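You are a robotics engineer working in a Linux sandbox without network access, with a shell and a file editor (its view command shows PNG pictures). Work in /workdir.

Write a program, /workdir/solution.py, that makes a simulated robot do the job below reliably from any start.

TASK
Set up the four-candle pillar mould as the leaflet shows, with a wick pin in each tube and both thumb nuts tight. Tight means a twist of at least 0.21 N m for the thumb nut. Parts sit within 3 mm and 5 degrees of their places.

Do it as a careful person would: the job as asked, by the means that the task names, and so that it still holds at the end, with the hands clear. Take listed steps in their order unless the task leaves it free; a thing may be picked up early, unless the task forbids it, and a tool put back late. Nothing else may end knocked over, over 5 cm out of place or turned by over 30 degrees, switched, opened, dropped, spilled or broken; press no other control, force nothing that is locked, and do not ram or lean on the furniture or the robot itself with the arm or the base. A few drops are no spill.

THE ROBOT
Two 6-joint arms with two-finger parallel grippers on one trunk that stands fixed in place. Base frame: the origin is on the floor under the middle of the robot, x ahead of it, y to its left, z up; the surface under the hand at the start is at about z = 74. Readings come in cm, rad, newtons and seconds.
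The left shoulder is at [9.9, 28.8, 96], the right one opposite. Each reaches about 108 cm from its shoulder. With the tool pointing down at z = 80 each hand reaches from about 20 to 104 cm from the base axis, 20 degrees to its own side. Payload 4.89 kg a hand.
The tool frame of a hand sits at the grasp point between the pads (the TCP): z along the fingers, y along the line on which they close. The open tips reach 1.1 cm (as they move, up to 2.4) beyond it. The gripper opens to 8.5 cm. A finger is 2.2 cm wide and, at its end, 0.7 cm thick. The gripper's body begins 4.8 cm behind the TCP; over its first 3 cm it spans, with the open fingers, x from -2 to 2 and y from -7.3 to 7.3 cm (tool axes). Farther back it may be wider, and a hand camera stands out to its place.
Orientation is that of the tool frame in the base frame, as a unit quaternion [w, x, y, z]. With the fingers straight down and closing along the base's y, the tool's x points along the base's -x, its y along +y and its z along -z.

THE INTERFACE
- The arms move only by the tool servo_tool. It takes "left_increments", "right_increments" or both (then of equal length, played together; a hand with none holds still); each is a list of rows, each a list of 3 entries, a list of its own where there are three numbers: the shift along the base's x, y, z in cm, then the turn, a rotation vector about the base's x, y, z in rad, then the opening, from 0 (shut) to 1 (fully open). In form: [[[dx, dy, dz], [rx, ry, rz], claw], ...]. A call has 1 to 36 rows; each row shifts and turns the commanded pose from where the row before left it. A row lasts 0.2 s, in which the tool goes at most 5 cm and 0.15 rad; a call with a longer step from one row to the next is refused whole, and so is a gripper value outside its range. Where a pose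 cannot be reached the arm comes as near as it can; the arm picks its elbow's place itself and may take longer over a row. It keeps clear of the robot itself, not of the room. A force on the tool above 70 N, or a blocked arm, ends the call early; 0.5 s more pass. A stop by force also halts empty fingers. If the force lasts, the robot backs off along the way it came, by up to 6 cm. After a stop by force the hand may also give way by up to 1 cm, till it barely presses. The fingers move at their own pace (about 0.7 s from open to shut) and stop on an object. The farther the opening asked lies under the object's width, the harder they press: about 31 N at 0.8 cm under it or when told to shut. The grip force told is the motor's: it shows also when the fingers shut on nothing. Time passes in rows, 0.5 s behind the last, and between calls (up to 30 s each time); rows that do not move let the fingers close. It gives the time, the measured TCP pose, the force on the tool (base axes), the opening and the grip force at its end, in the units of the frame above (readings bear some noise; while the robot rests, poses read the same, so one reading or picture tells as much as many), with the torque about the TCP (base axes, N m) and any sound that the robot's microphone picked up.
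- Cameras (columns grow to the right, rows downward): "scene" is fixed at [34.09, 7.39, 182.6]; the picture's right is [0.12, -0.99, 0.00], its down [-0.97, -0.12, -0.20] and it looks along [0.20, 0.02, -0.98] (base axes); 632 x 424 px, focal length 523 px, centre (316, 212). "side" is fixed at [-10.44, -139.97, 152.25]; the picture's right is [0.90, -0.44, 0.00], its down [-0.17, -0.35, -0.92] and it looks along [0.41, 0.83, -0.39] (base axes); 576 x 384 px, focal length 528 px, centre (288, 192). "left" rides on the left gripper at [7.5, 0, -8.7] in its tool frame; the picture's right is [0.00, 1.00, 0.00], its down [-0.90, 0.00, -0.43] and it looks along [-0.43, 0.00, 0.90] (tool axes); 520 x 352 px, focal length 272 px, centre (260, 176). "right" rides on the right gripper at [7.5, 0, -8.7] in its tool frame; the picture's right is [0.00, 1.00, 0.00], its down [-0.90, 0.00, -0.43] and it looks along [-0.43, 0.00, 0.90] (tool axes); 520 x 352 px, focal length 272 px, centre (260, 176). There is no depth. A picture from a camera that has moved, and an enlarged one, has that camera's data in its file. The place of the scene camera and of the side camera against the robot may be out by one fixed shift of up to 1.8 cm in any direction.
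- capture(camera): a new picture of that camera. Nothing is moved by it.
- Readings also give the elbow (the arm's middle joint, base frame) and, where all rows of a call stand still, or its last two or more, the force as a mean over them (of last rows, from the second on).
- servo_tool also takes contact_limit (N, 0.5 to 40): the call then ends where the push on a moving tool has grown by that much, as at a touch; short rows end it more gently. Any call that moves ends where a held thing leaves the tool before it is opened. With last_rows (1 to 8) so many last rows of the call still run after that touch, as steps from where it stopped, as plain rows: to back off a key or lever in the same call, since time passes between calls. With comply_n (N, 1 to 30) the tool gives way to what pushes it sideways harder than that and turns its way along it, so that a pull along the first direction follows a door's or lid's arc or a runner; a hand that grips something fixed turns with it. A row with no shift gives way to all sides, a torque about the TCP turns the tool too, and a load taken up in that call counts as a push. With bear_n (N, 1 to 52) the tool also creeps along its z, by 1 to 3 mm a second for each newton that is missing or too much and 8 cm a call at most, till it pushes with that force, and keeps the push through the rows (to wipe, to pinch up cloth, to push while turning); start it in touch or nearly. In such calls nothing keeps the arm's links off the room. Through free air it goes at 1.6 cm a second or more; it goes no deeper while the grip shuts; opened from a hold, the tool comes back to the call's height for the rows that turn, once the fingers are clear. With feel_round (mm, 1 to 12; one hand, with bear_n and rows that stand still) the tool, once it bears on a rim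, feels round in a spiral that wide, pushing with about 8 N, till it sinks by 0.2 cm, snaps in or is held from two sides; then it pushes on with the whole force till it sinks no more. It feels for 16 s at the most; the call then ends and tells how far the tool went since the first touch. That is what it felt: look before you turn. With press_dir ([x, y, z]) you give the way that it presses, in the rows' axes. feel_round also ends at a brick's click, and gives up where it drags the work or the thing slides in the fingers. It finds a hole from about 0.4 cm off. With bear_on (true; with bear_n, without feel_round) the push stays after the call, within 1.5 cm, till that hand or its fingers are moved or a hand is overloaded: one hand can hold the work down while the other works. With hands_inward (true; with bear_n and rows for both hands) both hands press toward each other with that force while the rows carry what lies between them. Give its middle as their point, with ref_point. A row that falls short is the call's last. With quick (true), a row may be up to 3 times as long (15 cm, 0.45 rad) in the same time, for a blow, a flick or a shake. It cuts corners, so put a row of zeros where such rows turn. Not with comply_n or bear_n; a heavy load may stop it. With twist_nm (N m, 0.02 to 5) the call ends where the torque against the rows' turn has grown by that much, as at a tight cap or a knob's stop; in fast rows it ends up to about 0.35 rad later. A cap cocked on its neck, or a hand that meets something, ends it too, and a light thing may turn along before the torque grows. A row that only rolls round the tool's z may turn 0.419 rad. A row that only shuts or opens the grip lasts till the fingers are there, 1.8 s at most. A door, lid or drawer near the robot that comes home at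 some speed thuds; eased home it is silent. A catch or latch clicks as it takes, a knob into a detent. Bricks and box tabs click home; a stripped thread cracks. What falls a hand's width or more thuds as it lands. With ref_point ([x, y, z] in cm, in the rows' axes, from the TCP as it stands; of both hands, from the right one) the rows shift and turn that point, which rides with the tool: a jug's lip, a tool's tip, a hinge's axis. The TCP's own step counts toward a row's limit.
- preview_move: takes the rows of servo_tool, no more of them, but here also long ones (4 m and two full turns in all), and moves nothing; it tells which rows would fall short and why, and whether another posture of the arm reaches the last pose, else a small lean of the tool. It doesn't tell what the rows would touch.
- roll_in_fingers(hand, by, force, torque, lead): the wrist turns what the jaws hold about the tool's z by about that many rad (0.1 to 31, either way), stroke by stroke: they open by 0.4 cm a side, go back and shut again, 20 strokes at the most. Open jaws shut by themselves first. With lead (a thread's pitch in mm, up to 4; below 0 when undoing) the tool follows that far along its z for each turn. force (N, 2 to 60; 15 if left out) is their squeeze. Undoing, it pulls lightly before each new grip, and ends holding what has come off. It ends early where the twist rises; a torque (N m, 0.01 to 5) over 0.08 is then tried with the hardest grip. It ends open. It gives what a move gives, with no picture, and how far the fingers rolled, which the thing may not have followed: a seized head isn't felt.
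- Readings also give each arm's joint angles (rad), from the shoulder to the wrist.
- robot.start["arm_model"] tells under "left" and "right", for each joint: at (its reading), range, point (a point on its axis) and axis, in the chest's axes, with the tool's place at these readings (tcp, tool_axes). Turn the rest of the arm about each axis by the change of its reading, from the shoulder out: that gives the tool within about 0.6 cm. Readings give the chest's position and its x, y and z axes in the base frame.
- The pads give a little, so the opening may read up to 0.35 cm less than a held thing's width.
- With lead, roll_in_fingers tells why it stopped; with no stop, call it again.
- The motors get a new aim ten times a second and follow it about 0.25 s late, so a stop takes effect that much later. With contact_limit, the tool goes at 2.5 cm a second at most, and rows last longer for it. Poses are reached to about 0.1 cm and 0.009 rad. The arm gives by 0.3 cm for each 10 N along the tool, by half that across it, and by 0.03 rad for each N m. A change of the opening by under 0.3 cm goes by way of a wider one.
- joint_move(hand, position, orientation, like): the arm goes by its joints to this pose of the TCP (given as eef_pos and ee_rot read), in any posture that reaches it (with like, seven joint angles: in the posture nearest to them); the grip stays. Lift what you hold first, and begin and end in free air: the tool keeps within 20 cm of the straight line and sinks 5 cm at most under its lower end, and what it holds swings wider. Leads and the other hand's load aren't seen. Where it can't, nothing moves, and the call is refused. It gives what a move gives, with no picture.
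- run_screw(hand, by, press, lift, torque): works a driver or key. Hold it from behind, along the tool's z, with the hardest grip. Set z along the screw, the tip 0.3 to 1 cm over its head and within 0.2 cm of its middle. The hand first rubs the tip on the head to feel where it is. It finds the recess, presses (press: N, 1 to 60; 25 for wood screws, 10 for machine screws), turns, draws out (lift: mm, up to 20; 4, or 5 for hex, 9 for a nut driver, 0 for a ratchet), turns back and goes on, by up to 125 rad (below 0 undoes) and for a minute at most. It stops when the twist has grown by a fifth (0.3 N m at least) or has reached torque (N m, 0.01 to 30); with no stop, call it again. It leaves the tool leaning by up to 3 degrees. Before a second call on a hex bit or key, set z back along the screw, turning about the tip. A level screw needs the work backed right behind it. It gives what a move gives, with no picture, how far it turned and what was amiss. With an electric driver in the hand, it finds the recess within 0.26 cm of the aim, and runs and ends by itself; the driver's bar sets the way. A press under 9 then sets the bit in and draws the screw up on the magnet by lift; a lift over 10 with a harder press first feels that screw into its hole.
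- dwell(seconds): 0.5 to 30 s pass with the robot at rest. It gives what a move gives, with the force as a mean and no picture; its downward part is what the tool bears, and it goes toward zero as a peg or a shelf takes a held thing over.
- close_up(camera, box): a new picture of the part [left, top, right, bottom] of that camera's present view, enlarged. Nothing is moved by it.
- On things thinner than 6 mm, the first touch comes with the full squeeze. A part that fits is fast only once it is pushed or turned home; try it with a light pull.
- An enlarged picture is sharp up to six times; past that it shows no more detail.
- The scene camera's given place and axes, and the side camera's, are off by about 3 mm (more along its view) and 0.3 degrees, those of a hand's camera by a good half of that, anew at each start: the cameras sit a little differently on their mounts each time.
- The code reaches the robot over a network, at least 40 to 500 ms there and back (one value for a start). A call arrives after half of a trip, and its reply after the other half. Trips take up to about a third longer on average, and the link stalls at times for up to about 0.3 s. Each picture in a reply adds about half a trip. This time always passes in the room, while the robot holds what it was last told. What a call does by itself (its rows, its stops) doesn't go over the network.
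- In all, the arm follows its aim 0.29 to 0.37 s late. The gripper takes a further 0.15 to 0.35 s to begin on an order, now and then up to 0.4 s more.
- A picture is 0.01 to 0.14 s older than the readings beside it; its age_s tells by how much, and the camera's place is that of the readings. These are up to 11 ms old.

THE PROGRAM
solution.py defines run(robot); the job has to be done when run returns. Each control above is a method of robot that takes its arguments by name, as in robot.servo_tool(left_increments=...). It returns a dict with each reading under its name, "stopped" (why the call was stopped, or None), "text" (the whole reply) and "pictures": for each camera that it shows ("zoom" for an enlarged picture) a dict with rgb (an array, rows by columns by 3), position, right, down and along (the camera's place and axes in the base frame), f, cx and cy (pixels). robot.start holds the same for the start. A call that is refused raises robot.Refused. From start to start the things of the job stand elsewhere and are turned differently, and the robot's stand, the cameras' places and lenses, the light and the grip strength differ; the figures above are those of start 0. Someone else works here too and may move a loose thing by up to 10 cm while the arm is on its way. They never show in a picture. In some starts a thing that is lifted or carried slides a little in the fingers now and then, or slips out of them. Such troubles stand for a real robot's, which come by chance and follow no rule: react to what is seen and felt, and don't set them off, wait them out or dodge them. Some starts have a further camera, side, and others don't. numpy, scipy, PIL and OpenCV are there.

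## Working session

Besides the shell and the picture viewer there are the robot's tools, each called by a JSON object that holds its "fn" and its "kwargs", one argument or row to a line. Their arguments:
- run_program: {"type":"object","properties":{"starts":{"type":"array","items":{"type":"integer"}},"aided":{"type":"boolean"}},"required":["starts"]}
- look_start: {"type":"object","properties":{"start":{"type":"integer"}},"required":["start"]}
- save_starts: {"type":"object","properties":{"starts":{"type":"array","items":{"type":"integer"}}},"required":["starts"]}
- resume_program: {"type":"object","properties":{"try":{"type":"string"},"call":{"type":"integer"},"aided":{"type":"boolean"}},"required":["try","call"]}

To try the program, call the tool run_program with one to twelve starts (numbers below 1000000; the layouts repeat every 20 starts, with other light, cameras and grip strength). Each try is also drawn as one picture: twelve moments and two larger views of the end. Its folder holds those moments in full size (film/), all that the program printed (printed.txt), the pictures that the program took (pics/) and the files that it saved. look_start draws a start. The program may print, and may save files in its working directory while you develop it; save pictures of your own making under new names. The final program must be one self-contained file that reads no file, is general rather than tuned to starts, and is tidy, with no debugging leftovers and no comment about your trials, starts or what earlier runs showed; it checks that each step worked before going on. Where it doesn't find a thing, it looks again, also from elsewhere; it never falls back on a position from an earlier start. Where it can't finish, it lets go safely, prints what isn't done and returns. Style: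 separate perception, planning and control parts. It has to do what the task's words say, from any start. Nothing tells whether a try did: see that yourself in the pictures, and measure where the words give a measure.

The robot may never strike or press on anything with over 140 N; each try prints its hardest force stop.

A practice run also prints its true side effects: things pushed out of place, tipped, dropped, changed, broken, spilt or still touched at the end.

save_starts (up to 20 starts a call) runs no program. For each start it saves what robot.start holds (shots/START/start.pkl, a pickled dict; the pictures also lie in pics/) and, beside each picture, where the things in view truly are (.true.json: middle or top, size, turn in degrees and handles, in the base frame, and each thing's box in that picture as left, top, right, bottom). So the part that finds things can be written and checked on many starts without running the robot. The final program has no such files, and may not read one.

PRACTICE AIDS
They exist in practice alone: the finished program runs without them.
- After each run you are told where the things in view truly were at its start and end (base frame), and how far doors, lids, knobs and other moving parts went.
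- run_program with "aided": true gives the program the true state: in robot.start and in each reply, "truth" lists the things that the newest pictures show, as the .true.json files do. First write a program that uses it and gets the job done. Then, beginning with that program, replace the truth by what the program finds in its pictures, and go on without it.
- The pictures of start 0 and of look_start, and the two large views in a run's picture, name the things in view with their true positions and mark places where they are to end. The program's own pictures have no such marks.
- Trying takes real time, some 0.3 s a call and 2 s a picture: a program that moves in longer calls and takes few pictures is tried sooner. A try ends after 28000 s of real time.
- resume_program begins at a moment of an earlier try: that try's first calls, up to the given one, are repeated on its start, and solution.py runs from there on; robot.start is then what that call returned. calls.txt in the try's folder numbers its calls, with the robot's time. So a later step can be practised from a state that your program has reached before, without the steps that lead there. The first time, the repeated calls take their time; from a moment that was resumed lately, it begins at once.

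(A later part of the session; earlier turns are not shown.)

{"fn": "run_program", "kwargs": {
  "starts": [22,29,30,31]
}}

```text
start 22: the program ran to its end; ended at 1586 s after 453 calls; force stops 0; side effects: none; picture: runs/023_start22/film.png
truly, at the start (base frame, cm): wick pin middle [64.8, 15.9, 80.6], turned -60.0 degrees; mould seal middle [55.4, 30.5, 75.0], turned 130.0 degrees; mould tube middle [78.2, -42.7, 78.5], turned -104.0 degrees; wick pin middle [57.6, 20.3, 80.6], turned -53.0 degrees; mould seal middle [65.2, 31.9, 75.0], turned 117.0 degrees; mould tube middle [56.7, -15.1, 78.5], turned -158.0 degrees; wick pin middle [57.0, 13.8, 80.6], turned -98.0 degrees; mould seal middle [89.0, 21.2, 75.0], turned -133.0 degrees; mould tube middle [72.9, -31.6, 78.5], turned -28.0 degrees; wick pin middle [59.1, 5.8, 80.6], turned -81.0 degrees; mould seal middle [69.2, 10.0, 75.0], turned 162.0 degrees; mould tube middle [52.7, -40.3, 78.5], turned -61.0 degrees; pouring trough middle [81.9, -19.8, 75.1], turned 89.0 degrees; spacer sleeve middle [70.4, -43.0, 75.0], turned -59.0 degrees; spacer sleeve middle [63.0, -34.8, 75.0], turned 82.0 degrees; thumb nut middle [53.7, -1.5, 74.8], turned -77.0 degrees
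truly, at the end (base frame, cm): wick pin middle [67.9, -8.3, 81.3], turned -51.0 degrees; mould seal middle [67.9, -2.9, 76.6], turned 37.0 degrees; mould tube middle [67.9, -2.9, 81.0], turned 166.0 degrees; wick pin middle [67.9, -2.9, 81.3], turned -29.0 degrees; mould seal middle [67.9, -8.3, 76.6], turned 32.0 degrees; mould tube middle [67.9, -19.0, 81.0], turned -68.0 degrees; wick pin middle [67.9, -13.6, 81.3], turned -121.0 degrees; mould seal middle [67.9, -13.6, 76.6], turned -40.0 degrees; mould tube middle [67.9, -13.6, 81.0], turned 61.0 degrees; wick pin middle [67.9, -19.1, 81.3], turned -106.0 degrees; mould seal middle [67.9, -19.0, 76.6], turned -124.0 degrees; mould tube middle [68.0, -8.3, 81.0], turned -150.0 degrees; pouring trough middle [67.9, -11.0, 86.1], turned 90.0 degrees; spacer sleeve middle [68.0, 1.8, 86.9], turned -150.0 degrees; spacer sleeve middle [67.9, -23.8, 86.9], turned 169.0 degrees; thumb nut middle [67.9, 1.8, 88.7], turned -17.0 degrees

start 29: the program ran to its end; ended at 846 s after 308 calls; force stops 0; side effects: none; picture: runs/023_start29/film.png
truly, at the start (base frame, cm): wick pin middle [61.5, 26.0, 80.6], turned -117.0 degrees; mould seal middle [52.1, 35.4, 75.0], turned -75.0 degrees; mould tube middle [52.3, -12.4, 78.5], turned -102.0 degrees; wick pin middle [58.8, 35.9, 80.6], turned -97.0 degrees; mould seal middle [52.1, -0.9, 75.0], turned -35.0 degrees; mould tube middle [77.4, -22.4, 78.5], turned 165.0 degrees; wick pin middle [56.5, 26.9, 80.6], turned -56.0 degrees; mould seal middle [53.8, 19.7, 75.0], turned -22.0 degrees; mould tube middle [53.7, -20.1, 78.5], turned 129.0 degrees; wick pin middle [60.2, 9.3, 80.6], turned -80.0 degrees; mould seal middle [58.8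, 43.2, 75.0], turned -104.0 degrees; mould tube middle [74.4, -35.0, 78.5], turned -29.0 degrees; pouring trough middle [83.6, 4.6, 75.1], turned -78.0 degrees; spacer sleeve middle [70.5, -21.5, 75.0], turned -33.0 degrees; spacer sleeve middle [59.7, -14.1, 75.0], turned -144.0 degrees; thumb nut middle [80.7, -15.7, 74.8], turned 73.0 degrees
truly, at the end (base frame, cm): wick pin middle [67.5, 1.3, 81.3], turned -133.0 degrees; mould seal middle [67.7, 6.7, 76.6], turned -174.0 degrees; mould tube middle [67.2, -4.1, 81.0], turned -15.0 degrees; wick pin middle [67.9, 12.1, 81.3], turned -68.0 degrees; mould seal middle [67.2, -4.1, 76.6], turned 56.0 degrees; mould tube middle [67.5, 1.3, 81.0], turned -109.0 degrees; wick pin middle [67.7, 6.7, 81.3], turned -55.0 degrees; mould seal middle [67.5, 1.3, 76.6], turned 67.0 degrees; mould tube middle [68.0, 12.1, 81.0], turned 37.0 degrees; wick pin middle [67.2, -4.1, 81.3], turned -108.0 degrees; mould seal middle [67.9, 12.1, 76.6], turned 164.0 degrees; mould tube middle [67.7, 6.7, 81.0], turned -123.0 degrees; pouring trough middle [67.6, 4.0, 86.1], turned -93.0 degrees; spacer sleeve middle [70.5, -21.5, 75.0], turned -33.0 degrees; spacer sleeve middle [59.7, -14.1, 75.0], turned -144.0 degrees; thumb nut middle [80.7, -15.7, 74.8], turned 73.0 degrees
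Stopping: the base is nowhere to be seen. Not done: 1 x pouring trough, 2 x spacer sleeve, 2 x thumb nut, tightening the thumb nuts.

start 30: the program ran to its end; ended at 1480 s after 475 calls; force stops 0; side effects: none; picture: runs/023_start30/film.png
truly, at the start (base frame, cm): wick pin middle [57.9, 29.1, 80.6], turned -87.0 degrees; mould seal middle [77.4, 27.1, 75.0], turned -79.0 degrees; mould tube middle [77.2, -16.6, 78.5], turned -78.0 degrees; wick pin middle [59.7, 24.7, 80.6], turned -118.0 degrees; mould seal middle [47.4, 36.0, 75.0], turned -10.0 degrees; mould tube middle [49.4, -4.5, 78.5], turned 27.0 degrees; wick pin middle [46.0, 17.1, 80.6], turned -96.0 degrees; mould seal middle [78.3, 47.4, 75.0], turned -169.0 degrees; mould tube middle [50.3, -13.9, 78.5], turned 63.0 degrees; wick pin middle [52.8, 20.3, 80.6], turned -85.0 degrees; mould seal middle [69.1, 27.1, 75.0], turned -51.0 degrees; mould tube middle [52.9, -32.4, 78.5], turned -52.0 degrees; pouring trough middle [76.3, 3.3, 75.1], turned -89.0 degrees; spacer sleeve middle [46.1, 3.9, 75.0], turned 92.0 degrees; spacer sleeve middle [53.1, -23.9, 75.0], turned -149.0 degrees; thumb nut middle [77.5, -29.4, 74.8], turned 78.0 degrees
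truly, at the end (base frame, cm): wick pin middle [62.9, 12.1, 81.3], turned -35.0 degrees; mould seal middle [62.8, 1.4, 76.6], turned 16.0 degrees; mould tube middle [62.8, 6.7, 81.0], turned -169.0 degrees; wick pin middle [62.8, 1.3, 81.3], turned -130.0 degrees; mould seal middle [62.9, 6.7, 76.6], turned -149.0 degrees; mould tube middle [62.8, -4.1, 81.0], turned 116.0 degrees; wick pin middle [62.9, 6.7, 81.3], turned -86.0 degrees; mould seal middle [62.9, 12.1, 76.6], turned 104.0 degrees; mould tube middle [62.8, 1.3, 81.0], turned 153.0 degrees; wick pin middle [62.8, -4.1, 81.3], turned -120.0 degrees; mould seal middle [62.8, -4.1, 76.6], turned 38.0 degrees; mould tube middle [62.9, 12.1, 81.0], turned -144.0 degrees; pouring trough middle [62.8, 4.0, 86.1], turned -91.0 degrees; spacer sleeve middle [63.0, 16.8, 86.9], turned 1.0 degrees; spacer sleeve middle [62.6, -8.8, 86.9], turned -60.0 degrees; thumb nut middle [63.0, 16.8, 88.7], turned 140.0 degrees
Trying again: the wick pin slipped out of the fingers.
Trying again: the wick pin slipped out of the fingers.
Trying again: the arm was stopped on its way.
Trying again: the seal slipped out of the fingers.

start 31: the program ran to its end; ended at 1355 s after 447 calls; force stops 0; side effects: none; picture: runs/023_start31/film.png
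truly, at the start (base frame, cm): wick pin middle [62.9, 25.9, 80.6], turned -66.0 degrees; mould seal middle [83.2, 15.6, 75.0], turned -135.0 degrees; mould tube middle [69.7, -52.1, 78.5], turned 21.0 degrees; wick pin middle [71.8, 10.2, 80.6], turned -58.0 degrees; mould seal middle [58.3, 15.1, 75.0], turned 37.0 degrees; mould tube middle [71.0, -35.4, 78.5], turned 46.0 degrees; wick pin middle [65.2, 11.6, 80.6], turned -115.0 degrees; mould seal middle [70.6, 20.7, 75.0], turned 124.0 degrees; mould tube middle [84.9, -31.7, 78.5], turned 18.0 degrees; wick pin middle [62.4, 5.4, 80.6], turned -95.0 degrees; mould seal middle [61.3, -18.2, 75.0], turned -58.0 degrees; mould tube middle [80.9, -44.7, 78.5], turned -79.0 degrees; pouring trough middle [87.1, -8.5, 75.1], turned 98.0 degrees; spacer sleeve middle [93.3, -25.7, 75.0], turned -178.0 degrees; spacer sleeve middle [61.6, -7.8, 75.0], turned 119.0 degrees; thumb nut middle [61.1, -38.0, 74.8], turned -153.0 degrees
truly, at the end (base frame, cm): wick pin middle [73.1, -8.3, 81.3], turned -52.0 degrees; mould seal middle [73.1, -8.2, 76.6], turned 135.0 degrees; mould tube middle [73.1, -2.8, 81.0], turned -71.0 degrees; wick pin middle [73.0, -19.1, 81.3], turned -103.0 degrees; mould seal middle [73.0, -13.6, 76.6], turned 124.0 degrees; mould tube middle [73.0, -19.1, 81.0], turned 136.0 degrees; wick pin middle [73.0, -13.7, 81.3], turned -129.0 degrees; mould seal middle [73.0, -2.8, 76.6], turned 34.0 degrees; mould tube middle [73.0, -13.7, 81.0], turned 107.0 degrees; wick pin middle [73.0, -2.8, 81.3], turned -60.0 degrees; mould seal middle [73.0, -19.1, 76.6], turned 37.0 degrees; mould tube middle [73.1, -8.2, 81.0], turned -169.0 degrees; pouring trough middle [73.0, -11.0, 86.1],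 turned 90.0 degrees; spacer sleeve middle [73.0, 1.8, 86.9], turned 92.0 degrees; spacer sleeve middle [73.0, -23.8, 86.9], turned -151.0 degrees; thumb nut middle [73.0, -23.8, 88.7], turned -123.0 degrees
Trying again: the pouring trough slipped out of the fingers.
```

```bash
cd /workdir; echo == 29; tail -32 runs/023_start29/log.txt | cut -c1-230; for s in 22 30 31; do echo == $s; grep -h "TWIST\|ROLL\|##\|END" runs/023_start$s/log.txt | sed 's/np.float64//g' | cut -c1-200 | head -42; done
```

```text
== 29
     IN [225 606.6] 8.1 foot [8.06 0.01 76.48]
     base [229 606.6] True [0.07 0.08] -0.0003 0.92
     inspect True [68.1 12.1 80.9] 
[232 606.6] TAKE tube right [77.5 -22.4 78.5] 0.82  ang [0 0] room 2.00 gap 5.8 
     got gap 3.96 N 41.6 held [0.00 -0.00 8.94] [0.00 0.00 -1.00]
     level 5
     touch [249 670.7] tcp [68.09 1.30 86.18] goal z 85.84 foot [-2.69 0.06 77.24] F [-0.4, -0.4, 0.2] (0.15, 3)
     IN [250 674.6] -2.7 foot [-2.62 -0.02 76.51]
     inspect True [68.1 1.3 80.9] 
[256 674.6] TAKE tube right [74.5 -35.0 78.5] 0.89  ang [0 0] room 2.00 gap 5.8 
     got gap 3.96 N 42.8 held [0.13 -0.00 8.93] [-0.00 0.00 -1.00]
     level 5
     base [267 674.6] True [-0.08 0.00] -0.0004 1.00
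     touch [271 732.0] tcp [68.06 6.57 85.43] goal z 85.03 foot [2.68 -0.02 76.50] F [0.5, 0.9, 1.2] (0.15, 3)
     IN [271 732.0] 2.7 foot [2.68 -0.02 76.50]
     base [275 732.0] True [0.06 -0.02] -0.0013 0.89
     inspect True [68.1 6.6 80.9] 
[278 732.0] TAKE pouring trough left [83.7 4.5 75.1] 0.69  ang [-79 0] room 2.00 gap 7.2 
     got gap 5.41 N 42.9 held [-0.04 0.00 2.65] [0.00 -0.00 -1.00]
     level 9
     touch [296 794.3] tcp [68.07 3.96 91.25] goal z 91.00 foot [-0.00 0.05 88.60] F [-0.9, -1.3, -2.5] (0.15, 3)
   [297 t=817.0] servo_tool None ['the left tool went since the first touch: [-0.54, 0.11, -0.27]']
     feel_round [297 817.0] foot [0.10 0.54 84.93] F [-0.3, -0.4, 2.2]
     IN [297 817.0] 0.0 foot [0.10 0.54 84.93]
     base [301 817.0] False [0.00 0.00] 0.0000 0.89
     base [303 817.0] False [0.00 0.00] 0.0000 0.89
     base [303 817.0] True [0.18 0.00] 0.0155 0.58
     base [305 817.0] False [0.00 0.00] 0.0000 0.89
     base [307 817.0] False [0.00 0.00] 0.0000 0.89
     base [307 817.0] False [0.00 0.00] 0.0000 0.00
## [307 817.0] Stopping: the base is nowhere to be seen. Not done: 1 x pouring trough, 2 x spacer sleeve, 2 x thumb nut, tightening the thumb nuts.
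END [308 845.5] real 1414
== 22
     ROLL [374 1158.3] (25, 0.1) 24.993000000000002 [68.03 -23.79 90.99]
     ROLL [394 1315.0] (25, 0.1) 24.994 [67.94 1.75 90.85]
     ROLL [400 1381.2] (16, 0.1) 10.629 [67.91 1.84 90.76]
     ROLL [401 1393.4] (-2.5, 0.32) 2.496 [67.93 1.82 90.81]
     TWIST [409 1418.0] False [(None, 0.02, 42.9, 2.9), (None, 0.03, 42.8, 2.9), (None, 0.0, 0.0, 4.58)] turned 0.614
     ROLL [410 1469.0] (16, 0.32) 9.896 [67.94 -23.80 90.65]
     TWIST [418 1493.3] False [(None, -0.03, 42.9, 2.96), (None, 0.09, 42.4, 2.93), (None, 0.04, 0.0, 4.68)] turned 0.615
     ROLL [419 1510.1] (16, 0.32) 0.785 [67.97 1.78 90.85]
     TWIST [429 1532.3] True [(None, -0.1, 42.6, 2.94), ('stopped in row 7 (right hand):', -0.12, 42.3, 2.86), (None, -0.03, 0.1, 4.62)] turned 0.094
     TWIST [437 1550.7] True [(None, 0.06, 42.7, 2.98), ('stopped in row 8 (right hand):', -0.01, 43.1, 2.93), (None, -0.03, 0.1, 4.65)] turned 0.096
     TWIST [445 1569.3] True [(None, -0.2, 42.4, 2.96), ('stopped in row 7 (right hand):', -0.06, 42.9, 2.88), (None, -0.01, 0.0, 4.59)] turned 0.090
END [453 1586.2] real 3634
== 30
## [94 212.5] Trying again: the wick pin slipped out of the fingers.
## [104 233.6] Trying again: the wick pin slipped out of the fingers.
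## [105 234.5] Trying again: the arm was stopped on its way.
## [183 424.3] Trying again: the seal slipped out of the fingers.
     ROLL [394 1071.9] (25, 0.1) 24.994 [62.65 -8.80 91.08]
     ROLL [414 1225.7] (25, 0.1) 24.993 [63.00 16.79 91.05]
     ROLL [420 1289.0] (16, 0.1) 10.716 [62.96 16.77 90.69]
     ROLL [421 1301.2] (-2.5, 0.32) 2.496 [63.01 16.74 90.72]
     TWIST [429 1324.3] False [(None, 0.03, 31.1, 2.99), (None, 0.01, 31.2, 2.99), (None, 0.0, 0.2, 4.62)] turned 0.609
     ROLL [430 1377.1] (16, 0.32) 9.704 [62.68 -8.81 90.65]
     TWIST [440 1401.7] False [(None, -0.04, 31.0, 3.0), (None, 0.08, 30.8, 2.92), (None, 0.06, 0.1, 4.66)] turned 0.614
     ROLL [441 1418.2] (16, 0.32) 0.611 [63.01 16.77 90.81]
     TWIST [449 1433.0] True [(None, 0.03, 30.8, 3.0), ('stopped in row 3 (right hand):', -0.2, 30.6, 3.0), (None, -0.01, 0.2, 4.58)] turned 0.006
     TWIST [458 1449.6] True [(None, 0.01, 31.3, 2.96), ('stopped in row 3 (right hand):', -0.16, 30.7, 2.96), (None, -0.03, 0.0, 4.56)] turned 0.016
     TWIST [467 1465.0] True [(None, 0.12, 30.9, 2.96), ('stopped in row 3 (right hand):', -0.15, 30.3, 2.96), (None, 0.0, 0.1, 4.56)] turned -0.000
END [475 1479.8] real 3467
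== 31
## [285 656.0] Trying again: the pouring trough slipped out of the fingers.
     ROLL [369 953.0] (25, 0.1) 24.993000000000002 [73.05 -23.84 91.02]
     ROLL [389 1099.1] (25, 0.1) 24.994 [72.99 1.82 90.78]
     ROLL [396 1162.3] (16, 0.1) 10.629 [73.04 1.82 90.66]
     ROLL [397 1174.0] (-2.5, 0.32) 2.496 [73.01 1.84 90.69]
     TWIST [405 1195.3] False [(None, 0.0, 43.3, 3.02), (None, 0.06, 42.8, 3.02), (None, 0.01, 0.1, 4.55)] turned 0.607
     ROLL [406 1245.8] (16, 0.32) 10.018 [73.04 -23.80 90.78]
     TWIST [414 1266.4] False [(None, -0.04, 42.6, 3.01), (None, 0.11, 42.8, 3.01), (None, 0.01, 0.0, 4.58)] turned 0.607
     ROLL [415 1294.0] (16, 0.32) 1.588 [73.02 1.82 90.82]
     TWIST [423 1311.8] True [(None, 0.05, 42.4, 2.97), ('stopped in row 21 (right hand)', -0.03, 42.1, 2.89), (None, -0.01, 0.0, 4.61)] turned 0.337
     TWIST [431 1327.6] True [(None, -0.05, 43.0, 2.94), ('stopped in row 11 (right hand)', -0.13, 43.2, 2.88), (None, 0.0, 0.2, 4.6)] turned 0.162
     TWIST [439 1341.3] True [(None, 0.1, 42.9, 3.01), ('stopped in row 3 (right hand):', -0.23, 42.7, 3.01), (None, 0.0, 0.0, 4.6)] turned 0.008
END [447 1354.7] real 3324
```

View /workdir/runs/023_start29/film.png

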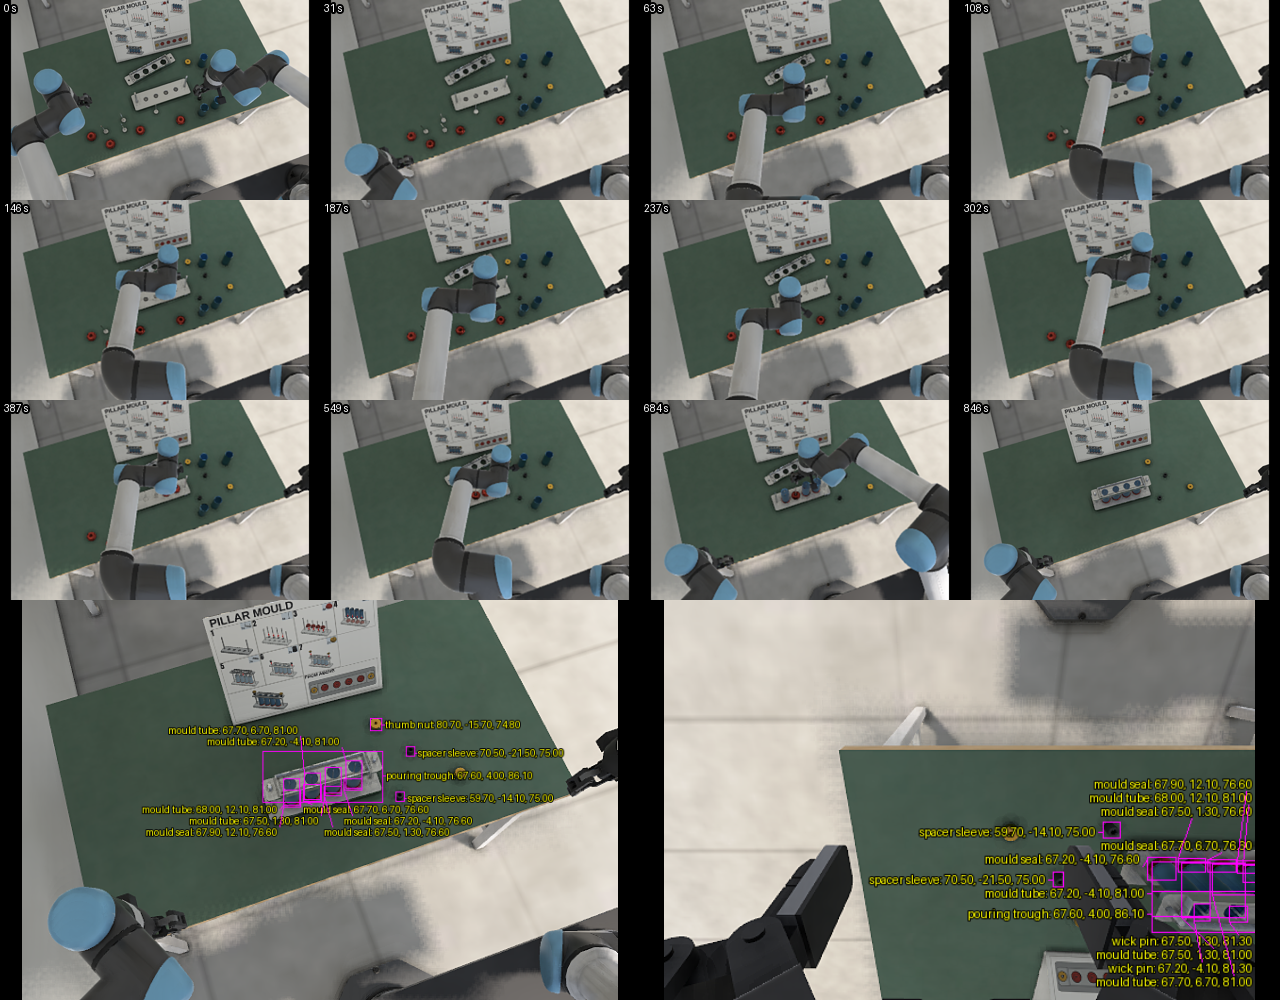

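```bash
cd /workdir; for d in runs/02[023]_*; do echo == $d; awk '/TAKE pouring/{f=1} /TAKE thumb/{f=0} f' $d/log.txt | grep -v "level\|inspect\|got gap\| base \|met something\|TAKE spacer" | sed 's/stopped in row 2 (.* hand)://; s/tcp .[^]]*.//' | cut -c1-170 | head -24; done
```

```text
== runs/020_start25
[298 653.9] TAKE pouring trough left [86.6 3.1 75.1] 0.58  ang [-87 0] room 2.00 gap 7.2 
     touch [312 700.3]  goal z 90.95 foot [0.05 -0.03 88.68] F [-0.4, -0.9, -3.0] (0.15, 3)
   [313 t=714.3] servo_tool  it sank and bears again, or is held from ['the left tool went since the first touch: [-0.23, 0.16, -0.16]']
     feel_round [313 714.3] foot [0.19 0.23 84.97] F [-1.4, 0.4, -1.4]
     IN [313 714.3] 0.0 foot [0.19 0.23 84.97]
     touch [330 761.5]  goal z 76.29 foot [-26.00 5.04 73.98] F [-0.5, 0.6, 0.2] (0.15, 3)
     release ang [-0 0] slant 0 low 73.98
     SETDOWN [334 761.5] [67.7 -22.0 75.0] 
   [344 t=796.4] servo_tool None ['heard: thud']
## [344 796.4] Trying again: the spacer sleeve slipped out of the fingers.
   [345 t=797.1] servo_tool stopped in row 1 (left hand): the held thing left the tool; the comman []
## [345 797.1] Trying again: the arm was stopped on its way.
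     touch [367 844.4]  goal z 88.56 foot [-12.81 -0.01 86.16] F [0.9, 1.2, -1.0] (0.15, 3)
     IN [367 844.4] -12.8 foot [-12.81 -0.01 86.16]
     touch [385 892.4]  goal z 76.20 foot [-29.99 13.12 74.00] F [-0.2, 0.3, -0.5] (0.15, 3)
     release ang [0 0] slant 0 low 74.00
     SETDOWN [389 892.4] [59.7 -26.0 75.0] 
     touch [406 940.3]  goal z 89.78 foot [12.78 -0.04 86.69] F [0.2, 0.2, 0.0] (0.3, 3)
   [407 t=947.3] servo_tool  it sank and bears again, or is held from ['the left tool went since the first touch: [0.11, -0.02, 0.01]']
     feel_round [407 947.3] foot [12.75 -0.09 85.90] F [-3.1, -0.1, 0.8]
     IN [407 947.3] 12.8 foot [12.75 -0.09 85.90]
== runs/020_start28
[284 768.6] TAKE pouring trough right [86.7 -22.6 75.1] 0.88  ang [69 0] room 2.00 gap 7.2 
     touch [301 824.6]  goal z 90.92 foot [-0.03 -0.01 88.73] F [-0.6, 0.6, -3.0] (0.15, 3)
   [302 t=839.8] servo_tool  it sank and bears again, or is held fro ['the right tool went since the first touch: [0.15, 0.15, -0.04]']
     feel_round [302 839.8] foot [0.20 -0.08 84.99] F [-2.5, -0.1, -0.8]
     IN [302 839.8] 0.0 foot [0.20 -0.08 84.99]
     touch [321 890.3]  goal z 91.25 foot [-12.81 -0.07 88.89] F [0.5, 0.0, 1.0] (0.15, 3)
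   [322 t=895.9] servo_tool  it sank and bears again, or is held fro ['the right tool went since the first touch: [-0.02, -0.05, -2.96]']
     feel_round [322 895.9] foot [-12.87 -0.04 85.89] F [0.3, -0.2, 0.8]
     IN [322 895.9] -12.8 foot [-12.87 -0.04 85.89]
     touch [340 945.8]  goal z 91.22 foot [12.73 -0.09 88.83] F [-0.8, -0.5, 0.0] (0.15, 3)
   [341 t=951.4] servo_tool  it sank and bears again, or is held fro ['the right tool went since the first touch: [-0.02, 0.0, -1.33]']
     feel_round [341 951.4] foot [12.74 -0.07 85.90] F [0.0, -0.1, 1.0]
     IN [341 951.4] 12.8 foot [12.74 -0.07 85.90]
== runs/020_start32
[303 682.2] TAKE pouring trough right [89.1 -4.8 75.1] 0.62  ang [86 0] room 2.00 gap 7.2 
     touch [318 724.4]  goal z 90.97 foot [0.10 -0.04 88.80] F [-0.1, -0.7, -2.7] (0.15, 3)
   [319 t=734.0] servo_tool  it sank and bears again, or is held fro ['the right tool went since the first touch: [-0.05, -0.11, -0.22]']
     feel_round [319 734.0] foot [-0.03 -0.03 85.04] F [0.7, 0.9, -1.7]
     IN [319 734.0] 0.0 foot [-0.03 -0.03 85.04]
     touch [341 781.7]  goal z 88.70 foot [-12.85 -0.02 85.99] F [0.3, 1.9, 0.5] (0.15, 3)
     IN [341 781.7] -12.8 foot [-12.85 -0.02 85.99]
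     touch [349 801.1]  goal z 77.09 foot None F [-0.9, 0.8, 0.8] ()
     touch [356 817.8]  goal z 77.09 foot None F [-0.2, -0.4, 0.2] ()
     touch [363 835.5]  goal z 77.09 foot None F [-2.1, 0.2, -1.2] ()
     touch [370 854.0]  goal z 77.09 foot None F [-0.4, -0.1, 0.9] ()
     touch [377 872.2]  goal z 77.09 foot None F [-0.1, 0.1, 2.0] ()
     touch [384 890.1]  goal z 77.09 foot None F [-0.2, -0.4, 0.7] ()
     touch [391 907.7]  goal z 77.09 foot None F [-0.7, 1.1, 1.3] ()
     touch [398 925.7]  goal z 77.09 foot None F [-0.3, 0.4, 0.4] ()
     touch [405 943.0]  goal z 77.09 foot None F [-1.3, 0.0, -1.0] ()
     touch [412 960.9]  goal z 77.09 foot None F [-0.3, 0.2, -0.1] ()
     touch [419 978.9]  goal z 77.09 foot None F [0.0, -0.4, 1.4] ()
     touch [426 996.7]  goal z 77.09 foot None F [-3.6, 0.8, -0.5] ()
     touch [433 1015.0]  goal z 77.09 foot None F [0.5, -0.1, 1.6] ()
     touch [440 1032.9]  goal z 77.09 foot None F [0.4, -0.1, 0.7] ()
     touch [447 1050.3]  goal z 77.09 foot None F [0.3, -0.1, 0.9] ()
## [447 1050.3] Stopping: too many steps went wrong. Not done: 1 x spacer sleeve, 2 x thumb nut, tightening the thumb nuts.
END [449 1057.2] real 1592
== runs/020_start36
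[410 1009.0] TAKE pouring trough left [82.9 5.9 75.1] 0.95  ang [-85 0] room 2.00 gap 7.2 
     touch [429 1067.5]  goal z 88.28 foot [0.02 -0.00 86.52] F [-0.5, 0.1, -3.0] (0.3, 3)
   [430 t=1076.8] servo_tool  it sank and bears again, or is held from ['the left tool went since the first touch: [-0.04, -0.02, -0.21]']
     feel_round [430 1076.8] foot [-0.01 0.04 85.04] F [2.8, -0.8, -1.8]
     IN [430 1076.8] 0.0 foot [-0.01 0.04 85.04]
     touch [450 1125.9]  goal z 91.44 foot [-12.78 -0.04 88.88] F [-1.1, -0.9, -0.3] (0.15, 3)
   [451 t=1132.1] servo_tool  it sank and bears again, or is held fro ['the right tool went since the first touch: [-0.02, -0.05, -2.98]']
     feel_round [451 1132.1] foot [-12.82 0.03 85.88] F [-0.8, 0.3, 0.4]
     IN [451 1132.1] -12.8 foot [-12.82 0.03 85.88]
     touch [470 1176.2]  goal z 91.30 foot [12.77 0.02 88.88] F [0.0, -0.6, 0.2] (0.15, 3)
   [471 t=1181.4] servo_tool  it sank and bears again, or is held fro ['the right tool went since the first touch: [-0.03, -0.07, -2.92]']
     feel_round [471 1181.4] foot [12.66 0.03 85.91] F [0.5, -0.2, -0.5]
     IN [471 1181.4] 12.8 foot [12.66 0.03 85.91]
== runs/022_start21
[279 648.0] TAKE pouring trough right [78.4 0.7 75.1] 0.86  ang [-85 0] room 1.08 gap 7.2 
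     touch [299 700.3]  goal z 88.25 foot [-0.05 0.02 87.24] F [-1.0, -1.3, -4.0] (0.3, 3)
   [300 t=705.3] servo_tool  it sank and bears again, or is held fro ['the right tool went since the first touch: [-0.09, 0.0, -2.08]']
     feel_round [300 705.3] foot [-0.05 0.09 85.08] F [0.1, 0.8, -1.2]
     IN [300 705.3] 0.0 foot [-0.05 0.09 85.08]
     touch [321 752.3]  goal z 89.62 foot [-12.78 0.05 87.81] F [0.1, 0.3, -0.1] (0.3, 3)
   [322 t=757.3] servo_tool  it sank and bears again, or is held fro ['the right tool went since the first touch: [-0.02, 0.02, -1.33]']
     feel_round [322 757.3] foot [-12.78 0.04 85.90] F [0.1, 0.0, 0.1]
     IN [322 757.3] -12.8 foot [-12.78 0.04 85.90]
     touch [340 798.9]  goal z 91.40 foot [12.78 0.05 88.90] F [-0.1, 0.6, 0.2] (0.15, 3)
   [341 t=804.9] servo_tool  it sank and bears again, or is held fro ['the right tool went since the first touch: [0.01, -0.07, -3.0]']
     feel_round [341 804.9] foot [12.65 0.06 85.90] F [-0.6, -0.1, 0.5]
     IN [341 804.9] 12.8 foot [12.65 0.06 85.90]
== runs/022_start27
[306 741.9] TAKE pouring trough right [82.0 -9.5 75.1] 0.97  ang [71 0] room 2.00 gap 7.2 
     touch [322 793.7]  goal z 87.44 foot [-0.03 0.02 85.22] F [1.3, 0.9, -2.1] (0.15, 3)
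     IN [322 793.7] 0.0 foot [-0.03 0.02 85.22]
     touch [341 838.2]  goal z 91.29 foot [-12.73 0.01 88.85] F [-0.5, 0.4, -0.6] (0.15, 3)
   [342 t=843.5] servo_tool  it sank and bears again, or is held fro ['the right tool went since the first touch: [-0.04, -0.04, -2.94]']
     feel_round [342 843.5] foot [-12.80 0.03 85.90] F [-0.3, -0.6, 1.5]
     IN [342 843.5] -12.8 foot [-12.80 0.03 85.90]
     touch [362 889.0]  goal z 91.26 foot [12.77 -0.02 88.83] F [0.6, -0.3, -0.6] (0.15, 3)
   [363 t=897.0] servo_tool  it sank and bears again, or is held fro ['the right tool went since the first touch: [-0.01, -0.11, 0.01]']
     feel_round [363 897.0] foot [12.64 -0.00 85.91] F [0.6, 0.5, -0.2]
     IN [363 897.0] 12.8 foot [12.64 -0.00 85.91]
== runs/022_start34
[289 645.9] TAKE pouring trough right [73.6 -4.0 75.1] 0.98  ang [87 0] room 1.40 gap 7.2 
     touch [309 697.9]  goal z 87.27 foot [-0.01 0.02 85.67] F [-0.1, 0.0, -3.6] (0.15, 3)
   [310 t=707.7] servo_tool  it sank and bears again, or is held fro ['the right tool went since the first touch: [-0.24, 0.41, -0.04]']
     feel_round [310 707.7] foot [0.41 0.29 84.98] F [-1.5, -0.5, -1.3]
     IN [310 707.7] 0.0 foot [0.41 0.29 84.98]
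     touch [330 751.8]  goal z 89.63 foot [-12.81 -0.03 86.90] F [0.9, -0.9, -0.5] (0.3, 3)
   [331 t=759.5] servo_tool  it sank and bears again, or is held fro ['the right tool went since the first touch: [0.07, -0.09, 0.01]']
     feel_round [331 759.5] foot [-12.89 -0.08 85.89] F [0.2, 1.7, 0.5]
     IN [331 759.5] -12.8 foot [-12.89 -0.08 85.89]
     touch [349 799.3]  goal z 91.40 foot [12.83 0.02 88.83] F [0.4, 0.5, -0.1] (0.15, 3)
   [350 t=820.2] servo_tool None ['the right tool went since the first touch: [-0.24, -0.09, 0.0]']
     feel_round [350 820.2] foot [12.75 0.30 85.90] F [0.6, 2.2, 3.7]
     IN [350 820.2] 12.8 foot [12.75 0.30 85.90]
== runs/022_start52
[285 687.4] TAKE pouring trough right [89.2 -4.7 75.1] 0.71  ang [86 0] room 2.00 gap 7.2 
     touch [301 737.7]  goal z 87.37 foot [0.01 -0.00 85.20] F [0.0, 0.5, -3.3] (0.15, 3)
     IN [301 737.7] 0.0 foot [0.01 -0.00 85.20]
     touch [322 786.4]  goal z 88.69 foot [-12.78 0.04 85.91] F [0.3, -0.6, 1.5] (0.15, 3)
     IN [322 786.4] -12.8 foot [-12.78 0.04 85.91]
     touch [339 847.2]  goal z 75.98 foot [4.00 14.99 74.01] F [-0.7, -0.1, 0.7] (0.15, 3)
     release ang [-0 -15] slant 0 low 74.00
     SETDOWN [343 847.2] [58.0 -2.0 75.0] 
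     touch [359 889.3]  goal z 91.46 foot [12.76 0.05 88.86] F [-0.1, 0.2, 0.4] (0.15, 3)
   [360 t=894.8] servo_tool  it sank and bears again, or is held fro ['the right tool went since the first touch: [0.0, -0.06, -2.95]']
     feel_round [360 894.8] foot [12.74 0.04 85.89] F [0.6, 0.1, 0.8]
     IN [360 894.8] 12.8 foot [12.74 0.04 85.89]
== runs/023_start22
[296 810.6] TAKE pouring trough right [81.8 -19.7 75.1] 0.97  ang [89 0] room 2.00 gap 7.2 
     touch [310 862.5]  goal z 88.31 foot [0.03 -0.04 87.04] F [1.6, 0.2, -2.3] (0.3, 3)
   [311 t=873.7] servo_tool  it sank and bears again, or is held fro ['the right tool went since the first touch: [0.09, 0.06, -0.23]']
     feel_round [311 873.7] foot [0.08 -0.10 85.01] F [-0.5, -1.0, -1.5]
     IN [311 873.7] 0.0 foot [0.08 -0.10 85.01]
     touch [330 923.5]  goal z 91.38 foot [-12.81 -0.01 88.89] F [0.3, 0.0, 0.9] (0.15, 3)
   [331 t=929.2] servo_tool  it sank and bears again, or is held fro ['the right tool went since the first touch: [0.03, -0.04, -2.96]']
     feel_round [331 929.2] foot [-12.89 -0.07 85.89] F [-0.8, -0.4, 0.5]
     IN [331 929.2] -12.8 foot [-12.89 -0.07 85.89]
     touch [349 979.8]  goal z 89.66 foot [12.78 -0.01 86.59] F [0.4, -0.4, 0.0] (0.3, 3)
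   [350 t=986.6] servo_tool  it sank and bears again, or is held fro ['the right tool went since the first touch: [0.08, 0.04, 0.01]']
     feel_round [350 986.6] foot [12.80 -0.08 85.89] F [-0.3, -0.9, -1.4]
     IN [350 986.6] 12.8 foot [12.80 -0.08 85.89]
== runs/023_start29
[278 732.0] TAKE pouring trough left [83.7 4.5 75.1] 0.69  ang [-79 0] room 2.00 gap 7.2 
     touch [296 794.3]  goal z 91.00 foot [-0.00 0.05 88.60] F [-0.9, -1.3, -2.5] (0.15, 3)
   [297 t=817.0] servo_tool None ['the left tool went since the first touch: [-0.54, 0.11, -0.27]']
     feel_round [297 817.0] foot [0.10 0.54 84.93] F [-0.3, -0.4, 2.2]
     IN [297 817.0] 0.0 foot [0.10 0.54 84.93]
END [308 845.5] real 1414
== runs/023_start30
[314 743.5] TAKE pouring trough right [76.3 3.3 75.1] 0.70  ang [-90 0] room 2.00 gap 7.2 
     touch [331 793.5]  goal z 88.32 foot [0.01 -0.01 86.98] F [0.5, 0.9, -3.1] (0.3, 3)
   [332 t=815.4] servo_tool None ['the right tool went since the first touch: [-0.14, 0.08, -0.08]']
     feel_round [332 815.4] foot [0.08 0.12 84.94] F [1.1, 0.8, 3.2]
     IN [332 815.4] 0.0 foot [0.08 0.12 84.94]
     touch [352 865.1]  goal z 88.66 foot [-12.79 -0.02 85.87] F [-0.1, -1.0, 0.4] (0.15, 3)
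     IN [352 865.1] -12.8 foot [-12.79 -0.02 85.87]
     touch [371 908.1]  goal z 91.47 foot [12.72 -0.02 88.84] F [-0.3, -0.5, -0.8] (0.15, 3)
   [372 t=913.4] servo_tool  it sank and bears again, or is held fro ['the right tool went since the first touch: [-0.01, -0.01, -1.32]']
     feel_round [372 913.4] foot [12.71 -0.04 85.91] F [0.2, -0.7, 1.2]
     IN [372 913.4] 12.8 foot [12.71 -0.04 85.91]
== runs/023_start31
[277 623.2] TAKE pouring trough right [87.2 -8.4 75.1] 0.98  ang [-82 0] room 2.00 gap 7.2 
   [284 t=654.5] servo_tool stopped in row 6 (right hand): the held thing left the tool; the comma []
## [285 656.0] Trying again: the pouring trough slipped out of the fingers.
[290 656.0] TAKE pouring trough right [82.4 -10.8 75.1] 0.98  ang [-87 0] room 0.61 gap 6.3 
     touch [303 694.1]  goal z 90.98 foot [0.05 -0.01 88.44] F [-0.4, -0.8, -2.3] (0.15, 3)
   [304 t=702.3] servo_tool  it sank and bears again, or is held fro ['the right tool went since the first touch: [-0.05, -0.1, 0.01]']
     feel_round [304 702.3] foot [-0.07 0.04 85.03] F [0.4, 1.4, -1.2]
     IN [304 702.3] 0.0 foot [-0.07 0.04 85.03]
     touch [325 746.7]  goal z 89.66 foot [-12.80 0.01 86.77] F [0.1, -0.7, 0.2] (0.3, 3)
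   [326 t=752.1] servo_tool  it sank and bears again, or is held fro ['the right tool went since the first touch: [-0.13, -0.04, 0.03]']
     feel_round [326 752.1] foot [-12.82 0.12 85.94] F [2.0, 1.1, -0.4]
     IN [326 752.1] -12.8 foot [-12.82 0.12 85.94]
     touch [344 791.7]  goal z 91.43 foot [12.77 -0.02 88.86] F [-0.8, -0.2, -0.1] (0.15, 3)
   [345 t=798.0] servo_tool  it sank and bears again, or is held fro ['the right tool went since the first touch: [-0.02, -0.13, -2.96]']
     feel_round [345 798.0] foot [12.64 0.05 85.90] F [-0.6, -0.9, 0.5]
     IN [345 798.0] 12.8 foot [12.64 0.05 85.90]
```

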